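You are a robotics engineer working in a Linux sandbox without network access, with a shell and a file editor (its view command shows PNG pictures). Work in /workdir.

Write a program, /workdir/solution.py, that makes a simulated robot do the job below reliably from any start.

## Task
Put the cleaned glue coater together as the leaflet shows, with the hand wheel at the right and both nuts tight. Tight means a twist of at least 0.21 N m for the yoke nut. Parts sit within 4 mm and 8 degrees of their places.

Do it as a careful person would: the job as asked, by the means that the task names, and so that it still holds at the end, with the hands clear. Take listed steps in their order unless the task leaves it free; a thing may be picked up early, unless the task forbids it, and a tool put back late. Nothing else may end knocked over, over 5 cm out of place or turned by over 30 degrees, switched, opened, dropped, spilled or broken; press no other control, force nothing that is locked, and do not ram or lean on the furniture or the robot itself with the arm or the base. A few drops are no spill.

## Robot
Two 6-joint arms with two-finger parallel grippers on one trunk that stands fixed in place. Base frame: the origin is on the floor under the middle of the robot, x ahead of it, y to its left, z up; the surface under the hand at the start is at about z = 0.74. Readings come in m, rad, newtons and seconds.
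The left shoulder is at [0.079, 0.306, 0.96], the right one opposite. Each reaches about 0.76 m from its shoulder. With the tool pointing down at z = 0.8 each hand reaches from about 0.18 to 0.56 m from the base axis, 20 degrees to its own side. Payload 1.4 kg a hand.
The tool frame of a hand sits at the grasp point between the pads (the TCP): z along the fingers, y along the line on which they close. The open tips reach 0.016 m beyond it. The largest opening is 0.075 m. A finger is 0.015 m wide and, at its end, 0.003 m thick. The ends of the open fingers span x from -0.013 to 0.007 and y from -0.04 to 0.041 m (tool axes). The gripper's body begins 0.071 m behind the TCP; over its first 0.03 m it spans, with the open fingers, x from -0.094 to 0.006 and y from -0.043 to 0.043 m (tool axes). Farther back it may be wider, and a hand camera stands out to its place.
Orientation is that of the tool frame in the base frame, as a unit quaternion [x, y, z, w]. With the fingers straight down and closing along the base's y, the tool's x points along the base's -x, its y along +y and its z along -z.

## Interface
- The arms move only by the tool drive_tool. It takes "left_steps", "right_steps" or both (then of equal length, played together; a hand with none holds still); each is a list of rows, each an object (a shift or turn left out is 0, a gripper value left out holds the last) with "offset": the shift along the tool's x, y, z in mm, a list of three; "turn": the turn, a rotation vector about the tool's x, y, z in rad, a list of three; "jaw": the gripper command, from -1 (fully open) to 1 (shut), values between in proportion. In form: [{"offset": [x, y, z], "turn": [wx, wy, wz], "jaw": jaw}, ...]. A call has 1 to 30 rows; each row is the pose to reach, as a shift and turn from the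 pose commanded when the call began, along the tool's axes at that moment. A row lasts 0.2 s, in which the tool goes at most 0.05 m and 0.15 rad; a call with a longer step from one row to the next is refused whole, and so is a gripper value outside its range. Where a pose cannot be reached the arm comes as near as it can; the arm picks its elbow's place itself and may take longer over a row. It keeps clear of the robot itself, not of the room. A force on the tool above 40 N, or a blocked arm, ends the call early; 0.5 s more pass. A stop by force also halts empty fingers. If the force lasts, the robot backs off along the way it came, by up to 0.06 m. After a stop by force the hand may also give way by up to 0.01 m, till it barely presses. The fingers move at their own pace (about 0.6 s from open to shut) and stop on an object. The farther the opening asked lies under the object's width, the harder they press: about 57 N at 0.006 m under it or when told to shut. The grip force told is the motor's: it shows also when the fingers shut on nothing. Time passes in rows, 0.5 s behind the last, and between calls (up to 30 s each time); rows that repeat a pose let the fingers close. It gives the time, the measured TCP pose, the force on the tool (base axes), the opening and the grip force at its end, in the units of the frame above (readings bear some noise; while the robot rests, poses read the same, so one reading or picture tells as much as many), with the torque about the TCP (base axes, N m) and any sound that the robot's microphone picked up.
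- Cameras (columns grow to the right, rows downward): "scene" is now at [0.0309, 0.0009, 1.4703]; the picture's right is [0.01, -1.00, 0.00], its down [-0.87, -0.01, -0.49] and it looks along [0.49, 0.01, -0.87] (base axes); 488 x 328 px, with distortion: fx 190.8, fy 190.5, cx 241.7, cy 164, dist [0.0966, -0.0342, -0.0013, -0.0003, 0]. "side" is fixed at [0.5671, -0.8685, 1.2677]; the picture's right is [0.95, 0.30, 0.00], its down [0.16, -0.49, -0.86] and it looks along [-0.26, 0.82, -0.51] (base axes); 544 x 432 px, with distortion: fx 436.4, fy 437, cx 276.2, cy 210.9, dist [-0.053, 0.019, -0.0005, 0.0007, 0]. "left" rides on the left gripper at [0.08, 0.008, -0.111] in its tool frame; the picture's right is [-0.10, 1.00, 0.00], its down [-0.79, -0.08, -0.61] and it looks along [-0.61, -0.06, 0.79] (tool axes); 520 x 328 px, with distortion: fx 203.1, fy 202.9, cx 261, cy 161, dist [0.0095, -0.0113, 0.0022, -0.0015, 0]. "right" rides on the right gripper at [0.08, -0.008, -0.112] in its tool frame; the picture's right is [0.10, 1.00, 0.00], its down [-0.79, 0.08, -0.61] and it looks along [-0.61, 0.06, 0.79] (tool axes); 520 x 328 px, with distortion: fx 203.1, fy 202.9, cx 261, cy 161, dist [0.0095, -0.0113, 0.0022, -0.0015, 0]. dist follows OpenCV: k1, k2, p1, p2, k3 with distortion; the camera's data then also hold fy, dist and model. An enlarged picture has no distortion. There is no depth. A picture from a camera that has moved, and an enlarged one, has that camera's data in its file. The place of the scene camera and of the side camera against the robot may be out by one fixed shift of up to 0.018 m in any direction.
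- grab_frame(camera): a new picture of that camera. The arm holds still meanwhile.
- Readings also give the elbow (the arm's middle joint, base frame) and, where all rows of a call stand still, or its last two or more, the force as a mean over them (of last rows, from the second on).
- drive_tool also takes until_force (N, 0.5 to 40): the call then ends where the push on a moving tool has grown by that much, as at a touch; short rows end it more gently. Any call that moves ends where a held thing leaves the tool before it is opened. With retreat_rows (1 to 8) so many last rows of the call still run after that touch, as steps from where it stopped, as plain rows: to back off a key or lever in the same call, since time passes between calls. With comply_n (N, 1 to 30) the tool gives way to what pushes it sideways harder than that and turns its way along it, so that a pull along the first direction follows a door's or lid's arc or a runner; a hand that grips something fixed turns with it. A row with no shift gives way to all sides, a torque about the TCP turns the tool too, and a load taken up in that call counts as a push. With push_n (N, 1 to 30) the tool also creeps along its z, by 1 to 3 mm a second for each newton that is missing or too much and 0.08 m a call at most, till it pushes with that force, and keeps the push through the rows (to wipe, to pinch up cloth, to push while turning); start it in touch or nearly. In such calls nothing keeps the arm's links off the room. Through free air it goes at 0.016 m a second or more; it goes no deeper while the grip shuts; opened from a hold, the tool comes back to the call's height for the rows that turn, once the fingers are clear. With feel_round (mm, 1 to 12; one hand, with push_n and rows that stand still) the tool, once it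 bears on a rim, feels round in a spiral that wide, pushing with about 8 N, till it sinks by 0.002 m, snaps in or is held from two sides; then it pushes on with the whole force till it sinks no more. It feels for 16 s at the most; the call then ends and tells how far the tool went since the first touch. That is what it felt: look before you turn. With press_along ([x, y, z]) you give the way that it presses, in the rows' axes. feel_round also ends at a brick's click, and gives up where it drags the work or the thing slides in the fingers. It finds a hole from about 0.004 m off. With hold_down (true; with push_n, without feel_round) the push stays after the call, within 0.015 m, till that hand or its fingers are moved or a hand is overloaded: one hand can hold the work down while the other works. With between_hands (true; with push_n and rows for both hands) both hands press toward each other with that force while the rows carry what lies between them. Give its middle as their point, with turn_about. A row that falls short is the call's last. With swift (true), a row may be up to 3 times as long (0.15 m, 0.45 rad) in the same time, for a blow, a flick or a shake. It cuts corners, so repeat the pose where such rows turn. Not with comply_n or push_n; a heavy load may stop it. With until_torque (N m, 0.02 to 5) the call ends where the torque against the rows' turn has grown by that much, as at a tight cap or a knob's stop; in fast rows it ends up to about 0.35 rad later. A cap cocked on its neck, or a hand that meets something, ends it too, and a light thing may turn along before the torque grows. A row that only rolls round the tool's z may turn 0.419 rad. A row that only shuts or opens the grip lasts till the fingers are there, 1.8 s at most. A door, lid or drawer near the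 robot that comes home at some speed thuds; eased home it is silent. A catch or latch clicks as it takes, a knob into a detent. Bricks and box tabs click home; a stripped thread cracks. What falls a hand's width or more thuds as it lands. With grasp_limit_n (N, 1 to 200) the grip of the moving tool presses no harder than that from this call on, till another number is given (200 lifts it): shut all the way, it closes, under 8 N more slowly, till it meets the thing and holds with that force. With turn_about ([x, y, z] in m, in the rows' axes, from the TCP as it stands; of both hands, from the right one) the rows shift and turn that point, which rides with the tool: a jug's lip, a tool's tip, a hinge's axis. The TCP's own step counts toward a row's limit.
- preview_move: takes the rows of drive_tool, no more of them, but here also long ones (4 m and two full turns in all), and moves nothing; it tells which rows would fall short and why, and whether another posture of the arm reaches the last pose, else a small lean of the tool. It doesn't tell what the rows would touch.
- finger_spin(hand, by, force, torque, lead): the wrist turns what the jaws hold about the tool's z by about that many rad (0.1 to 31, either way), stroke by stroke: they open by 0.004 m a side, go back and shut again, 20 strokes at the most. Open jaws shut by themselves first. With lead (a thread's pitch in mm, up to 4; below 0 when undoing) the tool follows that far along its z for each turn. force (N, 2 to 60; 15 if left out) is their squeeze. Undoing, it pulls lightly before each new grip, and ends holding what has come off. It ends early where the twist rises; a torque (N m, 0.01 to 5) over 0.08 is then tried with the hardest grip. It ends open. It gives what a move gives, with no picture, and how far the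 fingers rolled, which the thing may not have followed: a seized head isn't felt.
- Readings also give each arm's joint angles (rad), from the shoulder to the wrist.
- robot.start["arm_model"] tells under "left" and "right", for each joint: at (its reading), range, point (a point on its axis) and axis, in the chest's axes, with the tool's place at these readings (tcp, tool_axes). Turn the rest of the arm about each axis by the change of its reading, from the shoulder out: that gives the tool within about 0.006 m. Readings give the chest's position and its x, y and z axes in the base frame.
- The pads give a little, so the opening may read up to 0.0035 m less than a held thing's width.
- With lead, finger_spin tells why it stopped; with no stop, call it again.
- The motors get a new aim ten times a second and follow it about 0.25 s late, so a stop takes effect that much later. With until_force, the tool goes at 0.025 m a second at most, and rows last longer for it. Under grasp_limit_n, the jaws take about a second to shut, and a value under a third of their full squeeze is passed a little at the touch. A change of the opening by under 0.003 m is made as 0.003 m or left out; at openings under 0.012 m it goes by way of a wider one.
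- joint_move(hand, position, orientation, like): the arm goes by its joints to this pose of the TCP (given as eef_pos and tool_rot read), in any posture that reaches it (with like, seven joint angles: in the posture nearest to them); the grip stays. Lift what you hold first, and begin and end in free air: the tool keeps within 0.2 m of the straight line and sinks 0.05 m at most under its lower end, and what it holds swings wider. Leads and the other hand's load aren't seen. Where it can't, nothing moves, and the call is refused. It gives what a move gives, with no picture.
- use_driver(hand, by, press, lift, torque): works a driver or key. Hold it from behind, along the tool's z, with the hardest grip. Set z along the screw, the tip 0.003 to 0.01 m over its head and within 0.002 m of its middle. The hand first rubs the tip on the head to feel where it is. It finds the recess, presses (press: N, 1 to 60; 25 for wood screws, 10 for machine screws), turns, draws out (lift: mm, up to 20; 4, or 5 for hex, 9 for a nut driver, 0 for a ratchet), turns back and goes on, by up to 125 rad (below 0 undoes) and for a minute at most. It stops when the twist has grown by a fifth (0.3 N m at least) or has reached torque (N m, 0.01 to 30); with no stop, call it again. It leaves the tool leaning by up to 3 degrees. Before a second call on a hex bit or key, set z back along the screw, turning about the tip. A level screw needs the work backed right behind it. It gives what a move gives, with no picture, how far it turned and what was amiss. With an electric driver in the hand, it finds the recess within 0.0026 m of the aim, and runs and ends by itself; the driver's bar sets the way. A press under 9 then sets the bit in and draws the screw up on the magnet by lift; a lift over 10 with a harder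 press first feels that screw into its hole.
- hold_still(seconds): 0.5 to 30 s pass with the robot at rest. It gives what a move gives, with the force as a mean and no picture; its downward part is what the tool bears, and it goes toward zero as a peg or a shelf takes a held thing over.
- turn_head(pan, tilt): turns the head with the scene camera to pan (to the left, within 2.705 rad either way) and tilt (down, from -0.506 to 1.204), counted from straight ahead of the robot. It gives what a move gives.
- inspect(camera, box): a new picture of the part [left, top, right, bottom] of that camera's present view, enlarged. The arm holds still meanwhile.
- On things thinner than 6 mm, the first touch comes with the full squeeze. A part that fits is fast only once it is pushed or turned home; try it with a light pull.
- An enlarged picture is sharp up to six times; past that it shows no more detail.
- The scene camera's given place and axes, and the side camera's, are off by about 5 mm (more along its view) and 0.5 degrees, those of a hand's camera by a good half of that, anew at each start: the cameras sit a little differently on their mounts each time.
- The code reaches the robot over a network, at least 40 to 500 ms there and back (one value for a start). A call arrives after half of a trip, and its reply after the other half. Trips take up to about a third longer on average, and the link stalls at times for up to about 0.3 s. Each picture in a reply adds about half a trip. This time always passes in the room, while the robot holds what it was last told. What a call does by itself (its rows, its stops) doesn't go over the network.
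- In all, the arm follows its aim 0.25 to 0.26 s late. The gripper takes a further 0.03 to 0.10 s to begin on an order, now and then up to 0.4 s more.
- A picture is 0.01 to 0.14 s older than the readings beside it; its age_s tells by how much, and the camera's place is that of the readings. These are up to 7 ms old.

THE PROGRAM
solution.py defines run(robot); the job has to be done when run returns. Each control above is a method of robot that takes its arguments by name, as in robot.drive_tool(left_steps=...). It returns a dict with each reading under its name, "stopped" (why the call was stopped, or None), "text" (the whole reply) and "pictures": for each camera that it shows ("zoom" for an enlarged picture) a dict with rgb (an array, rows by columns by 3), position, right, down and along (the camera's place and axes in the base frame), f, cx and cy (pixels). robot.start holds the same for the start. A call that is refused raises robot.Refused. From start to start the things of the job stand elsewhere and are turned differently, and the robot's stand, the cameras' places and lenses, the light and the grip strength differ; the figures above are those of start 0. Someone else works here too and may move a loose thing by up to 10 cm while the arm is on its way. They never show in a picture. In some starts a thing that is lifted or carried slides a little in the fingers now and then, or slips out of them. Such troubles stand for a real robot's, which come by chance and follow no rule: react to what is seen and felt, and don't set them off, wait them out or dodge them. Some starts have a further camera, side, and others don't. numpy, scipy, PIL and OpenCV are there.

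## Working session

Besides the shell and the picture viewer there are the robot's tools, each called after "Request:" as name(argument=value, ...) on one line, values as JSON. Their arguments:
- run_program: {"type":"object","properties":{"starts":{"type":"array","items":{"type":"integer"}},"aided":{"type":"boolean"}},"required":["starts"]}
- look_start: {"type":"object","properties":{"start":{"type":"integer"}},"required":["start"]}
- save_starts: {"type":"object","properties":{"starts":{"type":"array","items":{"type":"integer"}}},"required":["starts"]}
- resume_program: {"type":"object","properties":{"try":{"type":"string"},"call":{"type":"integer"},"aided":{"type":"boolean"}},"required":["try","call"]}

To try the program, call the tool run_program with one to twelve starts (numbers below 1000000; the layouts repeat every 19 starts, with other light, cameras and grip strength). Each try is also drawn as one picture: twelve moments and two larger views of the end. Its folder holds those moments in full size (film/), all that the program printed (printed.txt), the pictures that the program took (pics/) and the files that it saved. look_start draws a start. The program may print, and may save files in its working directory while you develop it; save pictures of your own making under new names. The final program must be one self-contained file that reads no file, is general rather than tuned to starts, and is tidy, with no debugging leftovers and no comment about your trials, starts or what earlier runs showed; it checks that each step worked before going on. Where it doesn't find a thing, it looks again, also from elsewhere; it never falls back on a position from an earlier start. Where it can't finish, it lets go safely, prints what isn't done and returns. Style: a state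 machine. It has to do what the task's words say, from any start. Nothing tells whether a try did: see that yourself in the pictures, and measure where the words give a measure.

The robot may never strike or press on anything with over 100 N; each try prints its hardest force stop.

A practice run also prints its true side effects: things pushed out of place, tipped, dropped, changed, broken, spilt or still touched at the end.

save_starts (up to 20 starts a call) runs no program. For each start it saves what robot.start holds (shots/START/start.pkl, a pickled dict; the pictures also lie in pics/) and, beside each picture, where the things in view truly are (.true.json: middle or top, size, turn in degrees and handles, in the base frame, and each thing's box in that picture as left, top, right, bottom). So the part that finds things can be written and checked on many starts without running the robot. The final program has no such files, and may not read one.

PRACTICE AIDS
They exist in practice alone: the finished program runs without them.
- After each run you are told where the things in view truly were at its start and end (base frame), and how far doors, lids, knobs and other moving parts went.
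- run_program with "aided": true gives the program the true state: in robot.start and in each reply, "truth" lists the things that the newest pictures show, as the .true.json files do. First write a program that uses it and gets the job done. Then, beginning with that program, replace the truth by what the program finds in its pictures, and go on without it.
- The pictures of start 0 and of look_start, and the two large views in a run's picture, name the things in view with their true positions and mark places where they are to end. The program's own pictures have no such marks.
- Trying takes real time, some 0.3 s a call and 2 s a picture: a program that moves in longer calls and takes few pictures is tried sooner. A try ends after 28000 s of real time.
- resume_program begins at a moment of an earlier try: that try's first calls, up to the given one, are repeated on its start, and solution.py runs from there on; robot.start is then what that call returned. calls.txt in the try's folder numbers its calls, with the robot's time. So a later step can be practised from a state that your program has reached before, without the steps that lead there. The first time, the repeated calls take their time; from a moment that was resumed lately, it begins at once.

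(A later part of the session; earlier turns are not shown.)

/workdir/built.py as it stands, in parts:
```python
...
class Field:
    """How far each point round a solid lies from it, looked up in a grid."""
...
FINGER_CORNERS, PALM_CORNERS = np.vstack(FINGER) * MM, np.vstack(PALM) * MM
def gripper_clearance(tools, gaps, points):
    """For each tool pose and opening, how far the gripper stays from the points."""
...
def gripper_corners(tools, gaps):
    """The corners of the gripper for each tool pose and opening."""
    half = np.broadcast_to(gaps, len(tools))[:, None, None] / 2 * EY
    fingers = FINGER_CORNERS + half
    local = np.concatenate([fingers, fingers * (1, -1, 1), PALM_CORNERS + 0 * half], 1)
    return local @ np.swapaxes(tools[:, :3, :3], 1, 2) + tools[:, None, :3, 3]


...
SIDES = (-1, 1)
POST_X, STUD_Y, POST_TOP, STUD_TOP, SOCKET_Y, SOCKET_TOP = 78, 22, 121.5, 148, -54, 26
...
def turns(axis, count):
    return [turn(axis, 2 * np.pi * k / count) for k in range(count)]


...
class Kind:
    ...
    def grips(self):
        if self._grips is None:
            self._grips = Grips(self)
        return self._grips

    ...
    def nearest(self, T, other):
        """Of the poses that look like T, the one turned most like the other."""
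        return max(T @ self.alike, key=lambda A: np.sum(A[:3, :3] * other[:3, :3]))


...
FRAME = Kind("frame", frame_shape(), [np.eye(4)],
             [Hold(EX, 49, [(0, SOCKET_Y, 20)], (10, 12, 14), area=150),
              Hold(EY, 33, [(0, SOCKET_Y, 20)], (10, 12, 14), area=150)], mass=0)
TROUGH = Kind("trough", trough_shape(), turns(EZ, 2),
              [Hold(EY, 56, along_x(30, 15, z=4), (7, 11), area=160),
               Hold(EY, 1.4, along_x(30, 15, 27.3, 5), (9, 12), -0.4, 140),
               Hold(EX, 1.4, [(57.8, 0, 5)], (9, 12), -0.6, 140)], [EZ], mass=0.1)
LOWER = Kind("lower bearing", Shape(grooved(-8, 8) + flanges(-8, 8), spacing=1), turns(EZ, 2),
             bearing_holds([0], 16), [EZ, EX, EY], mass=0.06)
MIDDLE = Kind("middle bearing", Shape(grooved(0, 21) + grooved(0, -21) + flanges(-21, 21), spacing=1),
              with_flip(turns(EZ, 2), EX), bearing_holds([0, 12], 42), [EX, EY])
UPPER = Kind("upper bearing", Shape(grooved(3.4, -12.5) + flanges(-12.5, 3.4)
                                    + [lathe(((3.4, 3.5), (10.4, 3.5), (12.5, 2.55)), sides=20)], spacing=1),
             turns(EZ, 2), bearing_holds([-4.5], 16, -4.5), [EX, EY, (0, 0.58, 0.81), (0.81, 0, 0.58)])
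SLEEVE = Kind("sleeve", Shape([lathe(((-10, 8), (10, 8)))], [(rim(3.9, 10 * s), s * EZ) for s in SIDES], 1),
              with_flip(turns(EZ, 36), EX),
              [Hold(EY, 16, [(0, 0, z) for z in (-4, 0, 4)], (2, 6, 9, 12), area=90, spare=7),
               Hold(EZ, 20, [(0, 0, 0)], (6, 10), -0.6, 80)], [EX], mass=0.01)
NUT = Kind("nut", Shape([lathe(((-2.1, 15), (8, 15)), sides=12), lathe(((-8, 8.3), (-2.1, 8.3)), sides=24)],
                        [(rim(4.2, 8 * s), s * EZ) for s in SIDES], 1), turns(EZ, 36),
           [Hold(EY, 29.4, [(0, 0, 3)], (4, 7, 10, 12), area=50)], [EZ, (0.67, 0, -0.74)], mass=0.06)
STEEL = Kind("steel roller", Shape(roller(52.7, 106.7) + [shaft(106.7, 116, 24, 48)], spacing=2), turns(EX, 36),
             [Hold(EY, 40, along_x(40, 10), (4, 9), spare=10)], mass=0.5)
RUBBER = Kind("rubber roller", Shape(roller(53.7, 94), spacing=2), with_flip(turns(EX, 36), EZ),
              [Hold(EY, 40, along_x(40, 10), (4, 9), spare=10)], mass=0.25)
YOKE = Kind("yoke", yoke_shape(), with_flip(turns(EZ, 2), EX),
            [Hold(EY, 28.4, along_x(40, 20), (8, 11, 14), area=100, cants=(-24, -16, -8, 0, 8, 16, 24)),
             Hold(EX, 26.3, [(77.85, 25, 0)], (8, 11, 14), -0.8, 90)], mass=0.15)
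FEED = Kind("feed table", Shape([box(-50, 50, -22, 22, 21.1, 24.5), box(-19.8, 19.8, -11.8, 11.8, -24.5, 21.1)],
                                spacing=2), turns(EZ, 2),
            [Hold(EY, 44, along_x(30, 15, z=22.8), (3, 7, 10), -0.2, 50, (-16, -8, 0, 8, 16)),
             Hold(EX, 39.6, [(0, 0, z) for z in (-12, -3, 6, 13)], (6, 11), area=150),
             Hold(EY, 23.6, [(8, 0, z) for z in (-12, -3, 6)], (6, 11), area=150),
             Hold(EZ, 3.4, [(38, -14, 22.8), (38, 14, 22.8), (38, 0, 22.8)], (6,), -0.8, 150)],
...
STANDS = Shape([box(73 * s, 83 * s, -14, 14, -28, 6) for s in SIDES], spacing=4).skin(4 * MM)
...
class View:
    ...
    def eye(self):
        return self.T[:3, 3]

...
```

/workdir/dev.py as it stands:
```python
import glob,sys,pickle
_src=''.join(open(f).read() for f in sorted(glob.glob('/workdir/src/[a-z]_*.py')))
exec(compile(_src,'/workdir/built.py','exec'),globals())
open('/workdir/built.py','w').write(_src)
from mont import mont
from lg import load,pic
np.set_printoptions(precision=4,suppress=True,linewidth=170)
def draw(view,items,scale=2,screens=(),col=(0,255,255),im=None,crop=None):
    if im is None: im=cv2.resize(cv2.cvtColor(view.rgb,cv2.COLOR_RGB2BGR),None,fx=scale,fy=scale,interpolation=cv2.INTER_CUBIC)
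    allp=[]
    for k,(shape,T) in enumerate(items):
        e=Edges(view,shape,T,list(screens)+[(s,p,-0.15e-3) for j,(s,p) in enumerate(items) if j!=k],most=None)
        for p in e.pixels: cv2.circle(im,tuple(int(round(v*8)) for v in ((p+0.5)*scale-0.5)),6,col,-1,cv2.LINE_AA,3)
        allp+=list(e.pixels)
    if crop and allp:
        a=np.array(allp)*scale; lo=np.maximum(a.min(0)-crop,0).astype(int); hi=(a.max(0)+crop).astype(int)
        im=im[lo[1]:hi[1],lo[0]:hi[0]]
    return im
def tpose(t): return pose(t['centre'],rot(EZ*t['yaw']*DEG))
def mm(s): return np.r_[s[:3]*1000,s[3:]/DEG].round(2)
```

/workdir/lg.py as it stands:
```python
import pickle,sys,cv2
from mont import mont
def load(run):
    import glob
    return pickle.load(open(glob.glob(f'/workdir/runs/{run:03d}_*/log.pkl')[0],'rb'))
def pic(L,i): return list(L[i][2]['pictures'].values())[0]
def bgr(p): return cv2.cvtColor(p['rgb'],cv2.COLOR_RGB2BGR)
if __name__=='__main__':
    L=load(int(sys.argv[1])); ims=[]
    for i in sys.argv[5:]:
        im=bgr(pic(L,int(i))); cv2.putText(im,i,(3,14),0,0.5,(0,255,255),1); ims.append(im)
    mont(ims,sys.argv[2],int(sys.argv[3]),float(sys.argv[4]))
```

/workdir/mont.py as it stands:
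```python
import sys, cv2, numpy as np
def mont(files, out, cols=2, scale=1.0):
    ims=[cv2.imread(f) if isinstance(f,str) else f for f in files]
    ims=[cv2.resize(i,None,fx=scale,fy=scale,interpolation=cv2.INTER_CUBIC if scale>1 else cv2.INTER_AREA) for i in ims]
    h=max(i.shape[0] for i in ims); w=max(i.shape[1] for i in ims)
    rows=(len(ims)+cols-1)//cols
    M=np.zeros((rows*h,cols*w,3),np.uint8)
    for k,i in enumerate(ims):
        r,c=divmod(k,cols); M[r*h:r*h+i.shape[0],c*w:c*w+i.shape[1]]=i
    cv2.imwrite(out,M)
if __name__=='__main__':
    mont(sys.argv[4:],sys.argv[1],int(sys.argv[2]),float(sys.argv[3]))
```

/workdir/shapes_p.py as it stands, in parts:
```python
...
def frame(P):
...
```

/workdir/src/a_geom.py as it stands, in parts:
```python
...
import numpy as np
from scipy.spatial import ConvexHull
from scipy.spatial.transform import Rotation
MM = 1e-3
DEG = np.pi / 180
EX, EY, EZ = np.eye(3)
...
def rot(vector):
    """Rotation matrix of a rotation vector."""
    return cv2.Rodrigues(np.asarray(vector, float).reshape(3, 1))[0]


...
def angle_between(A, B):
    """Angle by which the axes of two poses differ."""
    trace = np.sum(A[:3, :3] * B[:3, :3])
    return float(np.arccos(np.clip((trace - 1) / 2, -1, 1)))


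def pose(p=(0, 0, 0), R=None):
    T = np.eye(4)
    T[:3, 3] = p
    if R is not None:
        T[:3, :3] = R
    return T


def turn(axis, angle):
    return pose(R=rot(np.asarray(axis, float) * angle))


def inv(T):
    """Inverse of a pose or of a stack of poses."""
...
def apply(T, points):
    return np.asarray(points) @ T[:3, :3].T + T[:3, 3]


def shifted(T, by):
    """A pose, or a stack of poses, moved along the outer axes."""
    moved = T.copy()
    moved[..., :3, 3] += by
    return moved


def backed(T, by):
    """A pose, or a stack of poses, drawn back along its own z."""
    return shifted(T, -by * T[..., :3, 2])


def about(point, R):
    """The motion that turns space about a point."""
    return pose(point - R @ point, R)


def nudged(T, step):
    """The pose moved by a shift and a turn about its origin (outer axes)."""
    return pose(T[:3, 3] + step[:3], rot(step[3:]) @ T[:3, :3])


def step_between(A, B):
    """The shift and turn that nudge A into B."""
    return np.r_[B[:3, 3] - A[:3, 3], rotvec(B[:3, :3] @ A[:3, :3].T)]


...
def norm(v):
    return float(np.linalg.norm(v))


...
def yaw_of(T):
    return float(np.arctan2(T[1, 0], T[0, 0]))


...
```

```bash
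cd /workdir; cat > src/d_reach.py <<'E'


# ---------------------------------------------------------------- the arms' reach

HANDS = ("right", "left")
LIMITS = np.array([(-2.583, 3.019), (-1.536, 2.059), (0.035, 3.054), (-1.536, 1.536), (0.035, 3.107),
                   (-2.059, 2.059)])
UPPER_ARM, FOREARM, CRANK, WRIST = 0.264, np.hypot(0.245, 0.06), np.arctan2(0.06, 0.245), 0.074
TO_WRIST = np.array([-0.044, 0, -0.1663])


class Linkage:
    """An arm's joints and links, with the errors that its camera has revealed."""

    SPREAD = np.r_[[12 * MM] * 3, [1.5 * DEG] * 3, [1.8 * DEG] * 6,
                   np.array([0.06, 0.1, 0.4, 1.2]) * DEG, [1.5 * MM] * 3, [0.35 * DEG] * 3]

    def __init__(self, hand):
        self.side = 1.0 if hand == "right" else -1.0
        self.shoulder = np.array([0.06, -0.3 * self.side, 0.96])
        self.error = np.zeros(len(self.SPREAD))
        self.sightings = []

    def links(self, q):
        s = self.side
        steps = (pose(self.shoulder, rot(s * q[0] * EZ)), pose(0.02 * EX, rot(q[1] * EY)),
                 pose(UPPER_ARM * EZ, rot((q[2] - np.pi / 2) * EY)), pose((0.245, 0, 0.06), rot(q[3] * EY)),
                 pose(WRIST * EX, rot(s * (np.pi / 2 - q[4]) * EZ)), turn(EX, s * q[5]),
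                 turn(EY, np.pi / 2) @ pose(-TO_WRIST))
        return list(itertools.accumulate(steps, np.matmul))

    def read_tool(self, q):
        """The tool pose that the robot reads at these joint angles."""
        return self.links(q)[-1]

    def read_joints(self, T):
        """The joint angles at which the robot reads a tool pose, or a stack of them."""
        R = T[..., :3, :3]
        x, y, z = np.moveaxis(T[..., :3, 3] + R @ TO_WRIST - self.shoulder, -1, 0)
        bearing = np.arctan2(y, x)
        c, s = np.cos(bearing)[..., None], np.sin(bearing)[..., None]
        out, across = c * R[..., 0, :] + s * R[..., 1, :], c * R[..., 1, :] - s * R[..., 0, :]
        pitch = np.arctan2(-R[..., 2, 2], out[..., 2])
        u, v = np.hypot(x, y) - 0.02 - WRIST * np.cos(pitch), z + WRIST * np.sin(pitch)
        bend = (u * u + v * v - UPPER_ARM ** 2 - FOREARM ** 2) / (2 * UPPER_ARM * FOREARM)
        bend = np.where(bend < 1, np.arccos(np.clip(bend, -1, 1)), 1 - bend)
        lift = np.arctan2(u, v) - np.arctan2(FOREARM * np.sin(bend), UPPER_ARM + FOREARM * np.cos(bend))
        return np.stack([self.side * bearing, lift, bend + CRANK, pitch - lift - bend - CRANK + np.pi / 2,
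                         np.pi / 2 - self.side * np.arcsin(np.clip(across[..., 2], -1, 1)),
                         self.side * np.arctan2(across[..., 0], across[..., 1])], -1)

    @staticmethod
    def _slip(q, error):
        """How far the links stand from their readings: offsets, and sag under their weight."""
        fore = q[..., 1] + q[..., 2] - np.pi / 2
        hand = fore + q[..., 3]
        wrist = (1.1 + 0.5 * np.sin(q[..., 4])) * np.cos(hand)
        elbow = 5.3 * np.cos(fore - CRANK) + wrist
        loads = np.stack([0 * hand, 8.6 * np.sin(q[..., 1]) + elbow - 7.5, elbow - 5.8, wrist - 0.6,
                          0.5 * np.sin(hand) * np.cos(q[..., 4]), 0 * hand], -1)
        return error[6:12] + loads * np.r_[0, error[12:16], 0]

    def _ends(self, error):
        return shifted(about(self.shoulder, rot(error[3:6])), error[:3]), nudged(np.eye(4), error[16:])

    def tool(self, q, error=None):
        """Where the tool truly is at these joint readings."""
        error = self.error if error is None else error
        base, tip = self._ends(error)
        return base @ self.read_tool(q + self._slip(q, error)) @ tip

    def joints(self, T):
        """The joint readings that truly bring the tool to a pose, or to a stack of them."""
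        base, tip = self._ends(self.error)
        q = self.read_joints(inv(base) @ T @ inv(tip))
        return q - self._slip(q - self.error[6:12], self.error)

    @staticmethod
    def slack(q):
        """How far joint angles stay from the limits and from a straight elbow (rad)."""
        room = np.minimum(q - LIMITS[:, 0], LIMITS[:, 1] - q).min(-1)
        return np.minimum(room, (q[..., 2] - CRANK - 0.12) / 2)

    def jacobian(self, q, point):
        """Motion of a point on the tool, and the tool's turn, for each joint's turn."""
        links, s = self.links(q), self.side
        axes = [T[:3, :3] @ a for T, a in zip(links, (s * EZ, EY, EY, EY, -s * EZ, s * EX))]
        return np.array([np.r_[np.cross(a, point - T[:3, 3]), a] for a, T in zip(axes, links)]).T

    def balls(self, q):
        """Centres of balls of 45 mm radius that cover the forearm and wrist, for a stack of angles."""
        fore = q[:, 1] + q[:, 2] - np.pi / 2
        hand = fore + q[:, 3]
        elbow = np.c_[0.02 + UPPER_ARM * np.sin(q[:, 1]), UPPER_ARM * np.cos(q[:, 1])]
        along = FOREARM * np.c_[np.cos(fore - CRANK), -np.sin(fore - CRANK)]
        wrist = elbow + along + WRIST * np.c_[np.cos(hand), -np.sin(hand)]
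        flat = np.stack([elbow + k * along for k in (0, 0.25, 0.5, 0.75, 1)]
                        + [wrist, wrist + 0.06 * np.c_[np.sin(hand), np.cos(hand)]], 1)
        bearing = self.side * q[:, :1]
        local = np.stack([flat[..., 0] * np.cos(bearing), flat[..., 0] * np.sin(bearing), flat[..., 1]], -1)
        return self.shoulder + self.error[:3] + local

    def sensitivity(self, q):
        """How the tool's true pose changes with each error, in units of its spread."""
        here = self.tool(q)
        return np.array([step_between(here, self.tool(q, self.error + step)) / 0.01
                         for step in np.diag(self.SPREAD) * 0.01]).T

    def learn(self, q, T, spread):
        """Takes in that the tool was seen at T, with this covariance, at these readings."""
        spread = spread + np.diag(np.r_[[0.5 * MM] * 3, [0.1 * DEG] * 3] ** 2)
        self.sightings.append([q, T, np.linalg.inv(spread), self.sensitivity(q)])
        for _ in range(4):
            information, pull = np.eye(len(self.error)), -self.error / self.SPREAD
            for joints, seen, firmness, slopes in self.sightings:
                miss = step_between(self.tool(joints), seen)
                trust = firmness / (1 + miss @ firmness @ miss / 30)
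                information += slopes.T @ trust @ slopes
                pull += slopes.T @ trust @ miss
            self.error = self.error + np.linalg.solve(information, pull) * self.SPREAD


# ---------------------------------------------------------------- the bench

TABLE_Z = 0.74
MAT_HEIGHT = 9 * MM


class Thing:
    """A part on the bench, in a hand or in its seat."""

    def __init__(self, kind, T):
        self.kind, self.T = kind, T
        self.seat = None

    @property
    def cloud(self):
        return apply(self.T, self.kind.cloud)

    @property
    def place(self):
        return self.T[:3, 3]


class Seat:
    """A part's place in the frame and the way down into it (heights above the seat, mm).

    The part starts down at clear, meets its guides at mouth, and is let go at one of drops.
    """

    def __init__(self, kind, at, clear, mouth, drops):
        self.kind, self.at = kind, pose(np.array(at) * MM)
        self.clear, self.mouth, self.drops = clear * MM, mouth * MM, np.array(drops) * MM
        self.thing = None


def leaflet_steps():
    """The seats in the order of the leaflet; those of one step are in one list."""
    def pair(kind, z, clear, mouth, drops, y=0):
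        return [Seat(kind, (POST_X * s, y * s, z), clear, mouth, drops) for s in SIDES]

    return [[Seat(TROUGH, (0, 0, 23), 120, 4, (1, 6))],
            pair(LOWER, 33.7, 128, 95.8, (50, 65, 78, 88)),
            [Seat(STEEL, (0, 0, 41.7), 124, 5, (1, 6, 12))],
            pair(MIDDLE, 62.7, 112, 79.8, (20, 35, 50, 65)),
            [Seat(RUBBER, (0, 0, 83.7), 82, 5, (1, 6, 12))],
            pair(UPPER, 96.2, 70, 37.8, (3, 12, 22, 30)),
            pair(SLEEVE, 109.6, 40, 9, (1, 4)),
            [Seat(YOKE, (0, 0, 125.5), 42, 26.5, (2, 10))],
            pair(NUT, 137.5, 34, 18.5, (12,), STUD_Y),
            [Seat(FEED, (0, SOCKET_Y, 36.5), 45, 14, (1, 5, 9))]]


class Bench:
    """What is known of the table and the things on it."""

    def __init__(self, frame):
        self.frame = frame
        self.things = [frame]
        self.mats = []
        self.fixtures = np.zeros((0, 3))
        self.front = 0.0

    def ground(self, points, swell=0.0):
        """Height of the table or mat under points."""
        height = np.full(np.shape(points)[:-1], TABLE_Z)
        for T, half in self.mats:
            local = (points[..., :2] - T[:2, 3]) @ T[:2, :2]
            height[np.all(np.abs(local) < half + swell, axis=-1)] = TABLE_Z + MAT_HEIGHT
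        return height

    def cloud(self, without=()):
        return np.vstack([self.fixtures] + [t.cloud for t in self.things if t not in without])

    def clearance(self, linkage, tools, gaps, cloud):
        """How far gripper and arm stay from the cloud, and the gripper from the ground."""
        corners = gripper_corners(tools, gaps)
        above = (corners[..., 2] - self.ground(corners, 3 * MM)).min(1)
        low, high = corners.min((0, 1)) - Field.FAR, corners.max((0, 1)) + Field.FAR
        apart = gripper_clearance(tools, gaps, cloud[np.all((cloud > low) & (cloud < high), axis=1)])
        balls = linkage.balls(linkage.joints(tools))
        above = np.minimum(above, balls[..., 2].min(1) - TABLE_Z - 0.06)
        close = balls[..., 2] < cloud[:, 2].max(initial=0) + 0.07
        if close.any():
            room = np.full(close.shape, np.inf)
            room[close] = cKDTree(cloud[::5], balanced_tree=False).query(balls[close], distance_upper_bound=0.08)[0]
            apart = np.minimum(apart, room.min(1) - 0.05)
        return apart, above
E
sed -i 's/from scipy.spatial import ConvexHull/from scipy.spatial import ConvexHull, cKDTree/' src/a_geom.py
cat > src/e_plan.py <<'E'


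# ---------------------------------------------------------------- choosing grips

STAND_OFF = 55 * MM
LIFT = 30 * MM
LET_GO = 9 * MM
LEG_COST = 1.6


def ease(slack):
    """Worth of a posture with so much slack in its tightest joint."""
    return np.where(slack > 0.04, -4 * np.maximum(0.28 - slack, 0), -np.inf)


def roominess(apart, above):
    """Worth of so much room to other things and to the ground."""
    worth = -np.maximum(9 * MM - apart, 0) / (6 * MM) - np.maximum(4.5 * MM - above, 0) / (4 * MM)
    return np.where((apart > 2 * MM) & (above > 2.4 * MM), worth, -np.inf)


class Station:
    """A pose of a part, and what each grip of each arm is worth there.

    scores (arm, look-alike pose, grip) start from the reach alone and fall as
    they are checked against the things around.
    """

    def __init__(self, bench, linkages, kind, T, cloud):
        self.bench, self.linkages, self.kind, self.T, self.cloud = bench, linkages, kind, T, cloud
        self.grips = kind.grips
        self.poses = T @ kind.alike
        self.scores = np.full((len(linkages), len(kind.alike), len(self.grips.G)), -np.inf, np.float32)
        self.checked = np.zeros(self.scores.shape, bool)
        alike, grip = np.nonzero(self._off_the_ground())
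        tools = self.poses[alike] @ self.grips.G[grip]
        for arm, linkage in enumerate(linkages):
            slack, live = np.full(len(tools), np.inf), np.arange(len(tools))
            for move in self.moves():
                slack[live] = np.minimum(slack[live], linkage.slack(linkage.joints(move(tools[live]))))
                live = live[slack[live] > 0]
            self.scores[arm, alike, grip] = ease(slack)

    def moves(self):
        return (lambda T: T, lambda T: backed(T, STAND_OFF), lambda T: shifted(T, LIFT * EZ))

    def _off_the_ground(self):
        up = np.einsum("sj,njk->snk", self.poses[:, 2], self.grips.G)
        fingers = (up[..., :3] @ (FINGER_CORNERS * (1, 0, 1)).T
                   - np.abs(up[..., 1:2]) * (FINGER_CORNERS[:, 1] + self.grips.opening[:, None] / 2))
        lowest = up[..., 3] + np.minimum(fingers.min(2), (up[..., :3] @ PALM_CORNERS.T).min(2))
        return lowest > self.bench.ground(self.T[None, :3, 3], -40 * MM)[0] + 2 * MM

    def best(self):
        return self.scores.max(1)

    def tool(self, arm, grip):
        alike = self.scores[arm, :, grip].argmax()
        return self.poses[alike] @ self.grips.G[grip]

    def check(self, arm, grips):
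        """Checks each grip's best look-alike pose; tells whether the first was checked before."""
        alike = self.scores[arm][:, grips].argmax(0)
        fresh = ~self.checked[arm, alike, grips] & np.isfinite(self.scores[arm, alike, grips])
        alike, chosen = alike[fresh], grips[fresh]
        if len(chosen):
            self.scores[arm, alike, chosen] += self.room(arm, self.poses[alike] @ self.grips.G[chosen], chosen)
            self.checked[arm, alike, chosen] = True
        return not fresh[0]

    def _along(self, arm, ways, gaps):
        """Worth of the least room over several poses of each candidate."""
        worth = np.zeros(len(gaps))
        for tools in ways:
            live = np.isfinite(worth)
            if live.any():
                room = self.bench.clearance(self.linkages[arm], tools[live], gaps[live], self.cloud)
                worth[live] = np.minimum(worth[live], roominess(*room))
        return worth

    def room(self, arm, tools, grips):
        ways = [tools, backed(tools, 20 * MM), backed(tools, STAND_OFF), shifted(tools, LIFT * EZ)]
        return self._along(arm, ways, self.grips.opening[grips])


class SeatStation(Station):
    """A seat in the frame; the part may be let go some way above it."""

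    def __init__(self, bench, linkages, seat, cloud):
        self.seat = seat
        self.drop = {}
        super().__init__(bench, linkages, seat.kind, bench.frame.T @ seat.at, cloud)

    def moves(self):
        seat = self.seat
        return (lambda T: shifted(T, seat.clear * EZ), lambda T: shifted(T, seat.drops[-1] * EZ),
                lambda T: backed(shifted(T, seat.drops[-1] * EZ), STAND_OFF))

    def _off_the_ground(self):
        return np.ones(self.scores.shape[1:], bool)

    def room(self, arm, tools, grips):
        seat, width = self.seat, self.grips.width[grips]
        heights = np.arange(seat.drops[-1], seat.clear + 10 * MM, 15 * MM)
        way_down = self._along(arm, [shifted(tools, h * EZ) for h in heights], width)
        worth = np.full((len(seat.drops), len(tools)), -np.inf)
        live = np.isfinite(way_down)
        for k, drop in reversed(list(enumerate(seat.drops))):
            low = shifted(tools[live], drop * EZ)
            room = self._along(arm, [backed(low, b) for b in (0, 20 * MM, STAND_OFF)], width[live] + LET_GO)
            room[self.linkages[arm].slack(self.linkages[arm].joints(low)) < 0.04] = -np.inf
            worth[k, live] = np.minimum(room, way_down[live]) - 0.5 * (k / len(seat.drops)) ** 2
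            live &= np.isfinite(worth[k])
        for tool, k in zip(tools, worth.argmax(0)):
            self.drop[tool.round(5).tobytes()] = seat.drops[k]
        return worth.max(0)

    def drop_for(self, tool):
        return self.drop[tool.round(5).tobytes()]


class Leg:
    """One carry: an arm takes a part at one station and leaves it at the next."""

    def __init__(self, arm, grip, start, goal):
        self.arm, self.grip, self.start, self.goal = arm, grip, start, goal
        self.take, self.leave = start.tool(arm, grip), goal.tool(arm, grip)
        self.width, self.opening = start.grips.width[grip], start.grips.opening[grip]


def chain(start, goals, rests, count, floor=-np.inf):
    """The best way from start to one of the goals in so many legs, and its worth."""
    worth = start.grips.worth.astype(np.float32)
    layers = [[start]] + [rests] * (count - 1) + [goals]
    tables = {id(layer): np.array([s.best().ravel() for s in layer]) for layer in layers}
    each = np.tile(worth, len(start.linkages))
    for _ in range(400):
        values, holds = [np.zeros(1, np.float32)], []
        for before, after in zip(layers, layers[1:]):
            live = np.isfinite(values[-1])
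            holds.append((values[-1][live, None] + tables[id(before)][live]).max(0, initial=-np.inf) + each)
            values.append((holds[-1] + tables[id(after)]).max(1) - LEG_COST)
        at, total = int(values[-1].argmax()), float(values[-1].max())
        if not total > floor:
            break
        legs, sound = [], True
        for k in reversed(range(count)):
            options = holds[k] + tables[id(layers[k + 1])][at]
            choice = int(options.argmax())
            arm, grip = divmod(choice, len(worth))
            came = int((values[k] + tables[id(layers[k])][:, choice]).argmax())
            rivals = options.reshape(-1, len(worth))[arm]
            batch = np.argsort(-rivals, kind="stable")[:min(60, np.isfinite(rivals).sum())]
            ends = ((layers[k], came), (layers[k + 1], at))
            legs.insert(0, Leg(arm, grip, *(layer[i] for layer, i in ends)))
            for layer, i in ends:
                sound &= layer[i].check(arm, batch)
                tables[id(layer)][i] = layer[i].best().ravel()
            at = came
        if sound:
            return legs, total
    return None, -np.inf


def free_spots(bench, thing, count=7):
    """Level, open places where a part can be set down and gripped anew."""
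    x, y = np.meshgrid(np.arange(bench.front + 0.04, 0.56, 0.02), np.arange(-0.45, 0.5, 0.02))
    spots = np.c_[x.ravel(), y.ravel(), 0 * x.ravel()]
    size = min(thing.kind.shape.radius, 0.06)
    height = bench.ground(spots, size + 10 * MM)
    level = height == bench.ground(spots, -size - 10 * MM)
    spots[:, 2] = height
    others = bench.cloud([thing])
    room = cKDTree(others[::4, :2]).query(spots[:, :2])[0] - size
    merit = np.where(level & (room > 0.025), np.minimum(room, 0.08), -np.inf)
    merit -= 0.15 * np.hypot(spots[:, 0] - 0.36, spots[:, 1] - bench.frame.place[1])
    chosen = []
    while len(chosen) < count and np.isfinite(merit.max()):
        chosen.append(spots[merit.argmax()])
        merit[np.linalg.norm(spots - chosen[-1], axis=1) < 0.09] = -np.inf
    return chosen


def rest_poses(bench, thing):
    """Poses in which a part can lie at the free spots."""
    kind, cloud = thing.kind, cKDTree(bench.cloud([thing])[::3])
    poses = []
    for rest in kind.rests:
        turned = []
        for spin in turns(EZ, 18):
            if all(angle_between(kind.nearest(spin @ rest, T), T) > 6 * DEG for T in turned):
                turned.append(spin @ rest)
        for T, spot in itertools.product(turned, free_spots(bench, thing)):
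            T = shifted(T, spot - kind.lowest(T) * EZ)
            points = apply(T, kind.cloud[::8])
            if (np.all(bench.ground(points, 6 * MM) <= spot[2]) and points[:, 0].min() > bench.front - 0.02
                    and cloud.query(points)[0].min() > 15 * MM):
                poses.append(T)
    return poses


def plan(bench, linkages, thing, seats):
    """The legs that bring a part into one of the seats, or None."""
    cloud = bench.cloud([thing])
    start = Station(bench, linkages, thing.kind, thing.T, cloud)
    goals = [SeatStation(bench, linkages, seat, cloud) for seat in seats]
    legs, worth = chain(start, goals, [], 1)
    rests = None
    for count in (2, 3):
        if worth < -count * LEG_COST - 1.0:
            if rests is None:
                rests = [Station(bench, linkages, thing.kind, T, cloud) for T in rest_poses(bench, thing)]
            if rests:
                other, other_worth = chain(start, goals, rests, count, worth)
                if other:
                    legs, worth = other, other_worth
    return legs, worth
E
cat > layouts.py <<'E'
from dev import *
import json,time
KINDS={'coater frame':FRAME,'glue trough':TROUGH,'feed table':FEED,'steel roller':STEEL,'rubber roller':RUBBER,'yoke':YOKE,'lower bearing':LOWER,'middle bearing':MIDDLE,'upper bearing':UPPER,'spring sleeve':SLEEVE,'yoke nut':NUT}
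def truth(s):
    th={}
    for f in glob.glob(f'shots/{s}/pics/*.true.json'):
        for t in json.load(open(f))['things']: th[(t['name'],tuple(t['centre']))]=t
    return list(th.values())
def tp(t):
    k=KINDS[t['name']]; T=tpose(t); c=(k.shape.low+k.shape.high)/2
    return k,T@pose(-c)
def bench_of(s):
    tr=truth(s); b=Bench(Thing(*tp([t for t in tr if t['name']=='coater frame'][0])))
    for t in tr:
        k,T=tp(t)
        if k is FRAME: continue
        if t['tilt']>40 and 'roller' not in t['name']:
            R=k.rests[{FEED:2 if t['tilt']<60 else 3,NUT:2,SLEEVE:1,LOWER:2,MIDDLE:1,UPPER:1}[k]]; T=T@R
        b.things.append(Thing(k,T))
        if k in (STEEL,RUBBER): b.fixtures=np.vstack([b.fixtures,apply(T,STANDS)])
        if k is STEEL: b.front=T[0,3]-0.15; M=T
    b.mats=[(pose(M[:3,3]+(0.015,0.0,0),rot(EZ*(yaw_of(M)+np.pi/2))),np.array([0.175,0.17])),(pose(M[:3,3]+(0.015,-0.59,0)),np.array([0.175,0.17]))]
    for t in b.things[1:]:
        low=t.kind.lowest(t.T); g=b.ground(t.place[None])[0]
        if t.kind not in (STEEL,RUBBER,YOKE): t.T=shifted(t.T,(g-low)*EZ)
    return b
def describe(leg):
    z=leg.take[:3,2]; z2=leg.leave[:3,2]
    return f"{'RL'[leg.arm]}{leg.width*1000:.0f}/{np.degrees(np.arccos(-z[2])):.0f}>{np.degrees(np.arccos(-z2[2])):.0f}"
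def evaluate(b):
    L=[Linkage(h) for h in HANDS]; out=[]
    for step in leaflet_steps():
        for n in range(len(step)):
            seats=[s for s in step if not s.thing]; k=step[0].kind
            t=[t for t in b.things if t.kind is k and not t.seat][0]
            t0=time.time(); legs,w=plan(b,L,t,seats)
            seat=legs[-1].goal.seat if legs else seats[0]
            out.append(f"{k.name[:3]} "+(' '.join(map(describe,legs))+f" {w+LEG_COST*len(legs):.1f}" if legs else 'NONE')+(f" t{time.time()-t0:.0f}" if time.time()-t0>5 else ''))
            seat.thing=t; t.seat=seat; t.T=b.frame.T@seat.at
    return out
if __name__=='__main__':
    for s in map(int,sys.argv[2:]):
        b=bench_of(s); b.frame.T[0,3]=min(b.frame.T[0,3],float(sys.argv[1])); t0=time.time()
        print(s,b.frame.place[:2].round(2),round(yaw_of(b.frame.T)/DEG),'|'.join(evaluate(b)),round(time.time()-t0),flush=True)
E
export OMP_NUM_THREADS=1 OPENBLAS_NUM_THREADS=1; timeout 500 python3 layouts.py 1 0 3 & timeout 500 python3 layouts.py 1 1 11; wait
```

```text
0 [ 0.51 -0.01] -97 tro L1/15>15 -2.6|low R20/20>20 -1.7|low R20/40>40 -3.3|ste L40/22>36 -1.0|mid R20/45>45 -0.2|mid R20/55>55 -0.5|rub L40/25>32 -0.0|upp L20/45>45 -0.8|upp R20/50>50 -0.9|sle R16/15>15 -1.1|sle R16/50>50 -1.2|yok L26/20>20 -1.4|nut R29/30>30 -0.2|nut R29/35>35 -0.2|fee L44/43>22 -2.1 16
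1 [0.5 0.1] -90 tro L1/20>20 -1.4|low R20/30>30 -2.1|low L20/45>45 -1.3|ste L40/22>20 -1.2|mid R20/35>35 -0.3|mid L20/60>60 -0.7|rub L40/25>25 -0.0|upp L20/45>45 -0.8|upp R20/45>45 -0.8|sle R16/30>30 -2.1|sle R16/20>20 L16/15>15 -1.2 t10|yok L28/20>20 -0.7|nut NONE|nut R29/35>35 -0.2|fee L44/17>17 -2.1 20
3 [0.52 0.07] 80 tro L1/5>5 -1.7|low L20/50>50 -1.7|low R20/45>45 -1.3|ste L40/20>22 -0.8|mid R20/45>45 -0.2|mid L20/40>40 -0.4|rub L40/27>27 -0.0|upp R20/45>45 -0.8|upp R20/20>20 L20/45>45 -1.0|sle R16/30>30 -1.2|sle R16/20>20 L16/55>55 -1.2 t6|yok L26/25>25 -1.5|nut R29/50>50 -1.0|nut R29/50>50 -1.4|fee R44/50>7 R3/33>90 -2.1 19
11 [0.5  0.13] -1 tro L1/15>15 -0.8|low L20/45>45 -1.3|low R20/45>45 R20/10>80 -1.9|ste L40/18>15 -0.9|mid R20/45>45 -0.4|mid R20/50>40 R20/5>85 -0.6|rub L40/25>32 -0.0|upp R20/45>45 -0.8|upp R20/40>50 R20/10>80 -1.1|sle L16/15>15 -1.1|sle NONE|yok L28/25>25 -1.0|nut R29/50>50 -0.5|nut L29/50>50 -0.9|fee L44/25>25 -2.3 17
```

```bash
cd /workdir; export OMP_NUM_THREADS=1 OPENBLAS_NUM_THREADS=1; (timeout 570 python3 layouts.py 1 2 4 5 6 7 8 9 10 12 13 14 15 16 17 18 > /tmp/a.txt &  timeout 570 python3 layouts.py 0.41 3 4 5 6 8 11 13 14 15 16 17 > /tmp/b.txt; wait); python3 - <<'E'
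for f in ('/tmp/a.txt','/tmp/b.txt'):
    print(f)
    for l in open(f):
        head,rest=l.split(' tro ',1); parts=('tro '+rest).split('|')
        bad=[]
        for p in parts:
            w=p.split(); sc=[float(x) for x in w if x[0]=='-' and x[1].isdigit()]
            if 'NONE' in p or sum('/' in x for x in w)>1 or (sc and sc[0]<-2.2) or '32/' in p: bad.append(p.strip())
        print(head,' | '.join(bad))
E
```

```text
/tmp/a.txt
2 [0.52 0.02] -94 tro L1/15>15 -2.5 | low R16/45>45 R20/20>70 -2.5 | mid R32/50>40 R20/45>45 -1.1 | upp R20/40>50 L20/40>50 -0.8 | sle R16/20>20 L16/25>25 -1.2 | nut NONE
4 [0.46 0.1 ] 121 sle R16/20>20 L16/15>15 -1.2 t6 | nut NONE | fee L44/25>25 -2.3 12
5 [0.53 0.06] -103 tro L1/10>10 -2.4 | low L20/35>35 -3.4 | mid R20/5>5 L20/35>35 -0.2 | upp R20/5>5 L20/45>45 -0.9 | nut NONE | nut NONE
6 [0.54 0.02] 14 low R20/0>0 L20/55>55 -2.5 | upp R20/50>40 L20/10>80 -1.8 | sle NONE | fee R44/25>25 -2.3 11
7 [0.49 0.12] -80 low R20/0>0 L20/10>10 -1.6 | fee L40/18>18 R3/14>90 -1.6 10
8 [ 0.55 -0.02] 150 tro L1/25>25 -2.9 | mid NONE | sle NONE | yok NONE | nut NONE | fee L44/34>34 -2.5 8
9 [0.48 0.02] -95 mid R42/45>45 R20/30>60 -2.0 | nut NONE
10 [0.53 0.06] -83 sle NONE t11
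12 [0.57 0.02] -90 tro NONE | low R32/20>20 L20/45>45 -3.1 | upp R20/5>5 L20/45>45 -0.9 | sle R16/20>20 L16/30>30 -1.4
13 [ 0.57 -0.01] -173 tro NONE | low R20/35>55 L20/5>85 -2.2 | mid R20/5>5 L20/50>40 L20/5>85 -0.8 | upp R20/40>50 L20/5>85 -1.5 | sle NONE
14 [0.55 0.07] -16 low R20/35>55 R20/20>70 -1.0 | mid R20/45>45 R20/20>70 -0.7 | upp R32/45>45 R16/30>60 R20/40>50 -3.1 | upp R20/50>40 R20/20>70 -1.2 | sle NONE | sle NONE | fee L40/48>48 R3/13>90 -1.6 23
15 [0.54 0.04] 156 low R20/0>0 R20/55>55 -1.9 | sle NONE t6 | yok NONE | fee L44/29>29 -2.3 19
16 [ 0.57 -0.  ] -149 tro NONE | low R20/30>30 L20/45>45 -1.4 | low R20/20>20 L20/50>50 -2.5 | mid R32/55>35 L20/35>35 -2.3 | mid R20/20>20 L20/60>60 -0.6 | upp R20/5>5 L20/45>45 -0.9 t5 | upp R20/20>20 L20/50>50 -1.5 | sle NONE | nut NONE
17 [ 0.58 -0.02] 161 tro NONE | low R20/45>45 R20/20>70 -1.8 | mid R20/45>45 R20/20>70 -0.4 | upp R20/50>40 R20/20>70 -1.2 | sle NONE t5 | yok NONE | nut NONE | fee L44/34>34 -2.5 24
18 [0.57 0.04] -99 tro NONE | upp R20/5>5 L20/45>45 -0.9 | sle R16/35>35 L16/50>50 -1.3 t9
/tmp/b.txt
3 [0.41 0.07] 80 fee R44/50>7 R3/35>90 -2.6 10
4 [0.41 0.1 ] 121 nut NONE
5 [0.41 0.06] -103 low R20/10>10 L20/10>10 -2.8 | nut NONE | nut NONE
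6 [0.41 0.02] 14 sle R16/20>20 L16/25>25 -1.2
8 [ 0.41 -0.02] 150 mid NONE | nut NONE
11 [0.41 0.13] -1 sle R16/20>20 L16/25>25 -1.2 t5
13 [ 0.41 -0.01] -173 
14 [0.41 0.07] -16 upp R32/40>40 L16/45>45 R20/40>50 -3.5 t6 | sle NONE | fee L40/48>48 R3/23>90 -2.5 13
15 [0.41 0.04] 156 
16 [ 0.41 -0.  ] -149 low R20/20>20 L20/50>50 -2.4 | mid R32/55>35 R20/20>20 -2.3 | mid R20/20>20 L20/55>55 -0.6 | upp R20/20>20 L20/50>50 -1.2 | sle R16/20>20 L16/30>30 -1.6 | nut NONE
17 [ 0.41 -0.02] 161 nut NONE
```

```bash
cd /workdir && ls && wc -l src/*
```

```text
built.py
cal6.pkl
cal6b.pkl
calib.py
calib2.py
calib3.py
calib4.py
dev.py
ex
fit_finger.py
fit_finger2.py
fit_frame.py
fit_parts.py
frame_fit.pkl
grip_view.py
kin.py
layouts.py
lg.py
meas.py
mont.py
pics
runs
shapes_p.py
shots
solution.py
src
start0
summ.py
v
  267 src/a_geom.py
  274 src/b_parts.py
  223 src/c_see.py
  208 src/d_reach.py
  217 src/e_plan.py
 1189 total
```

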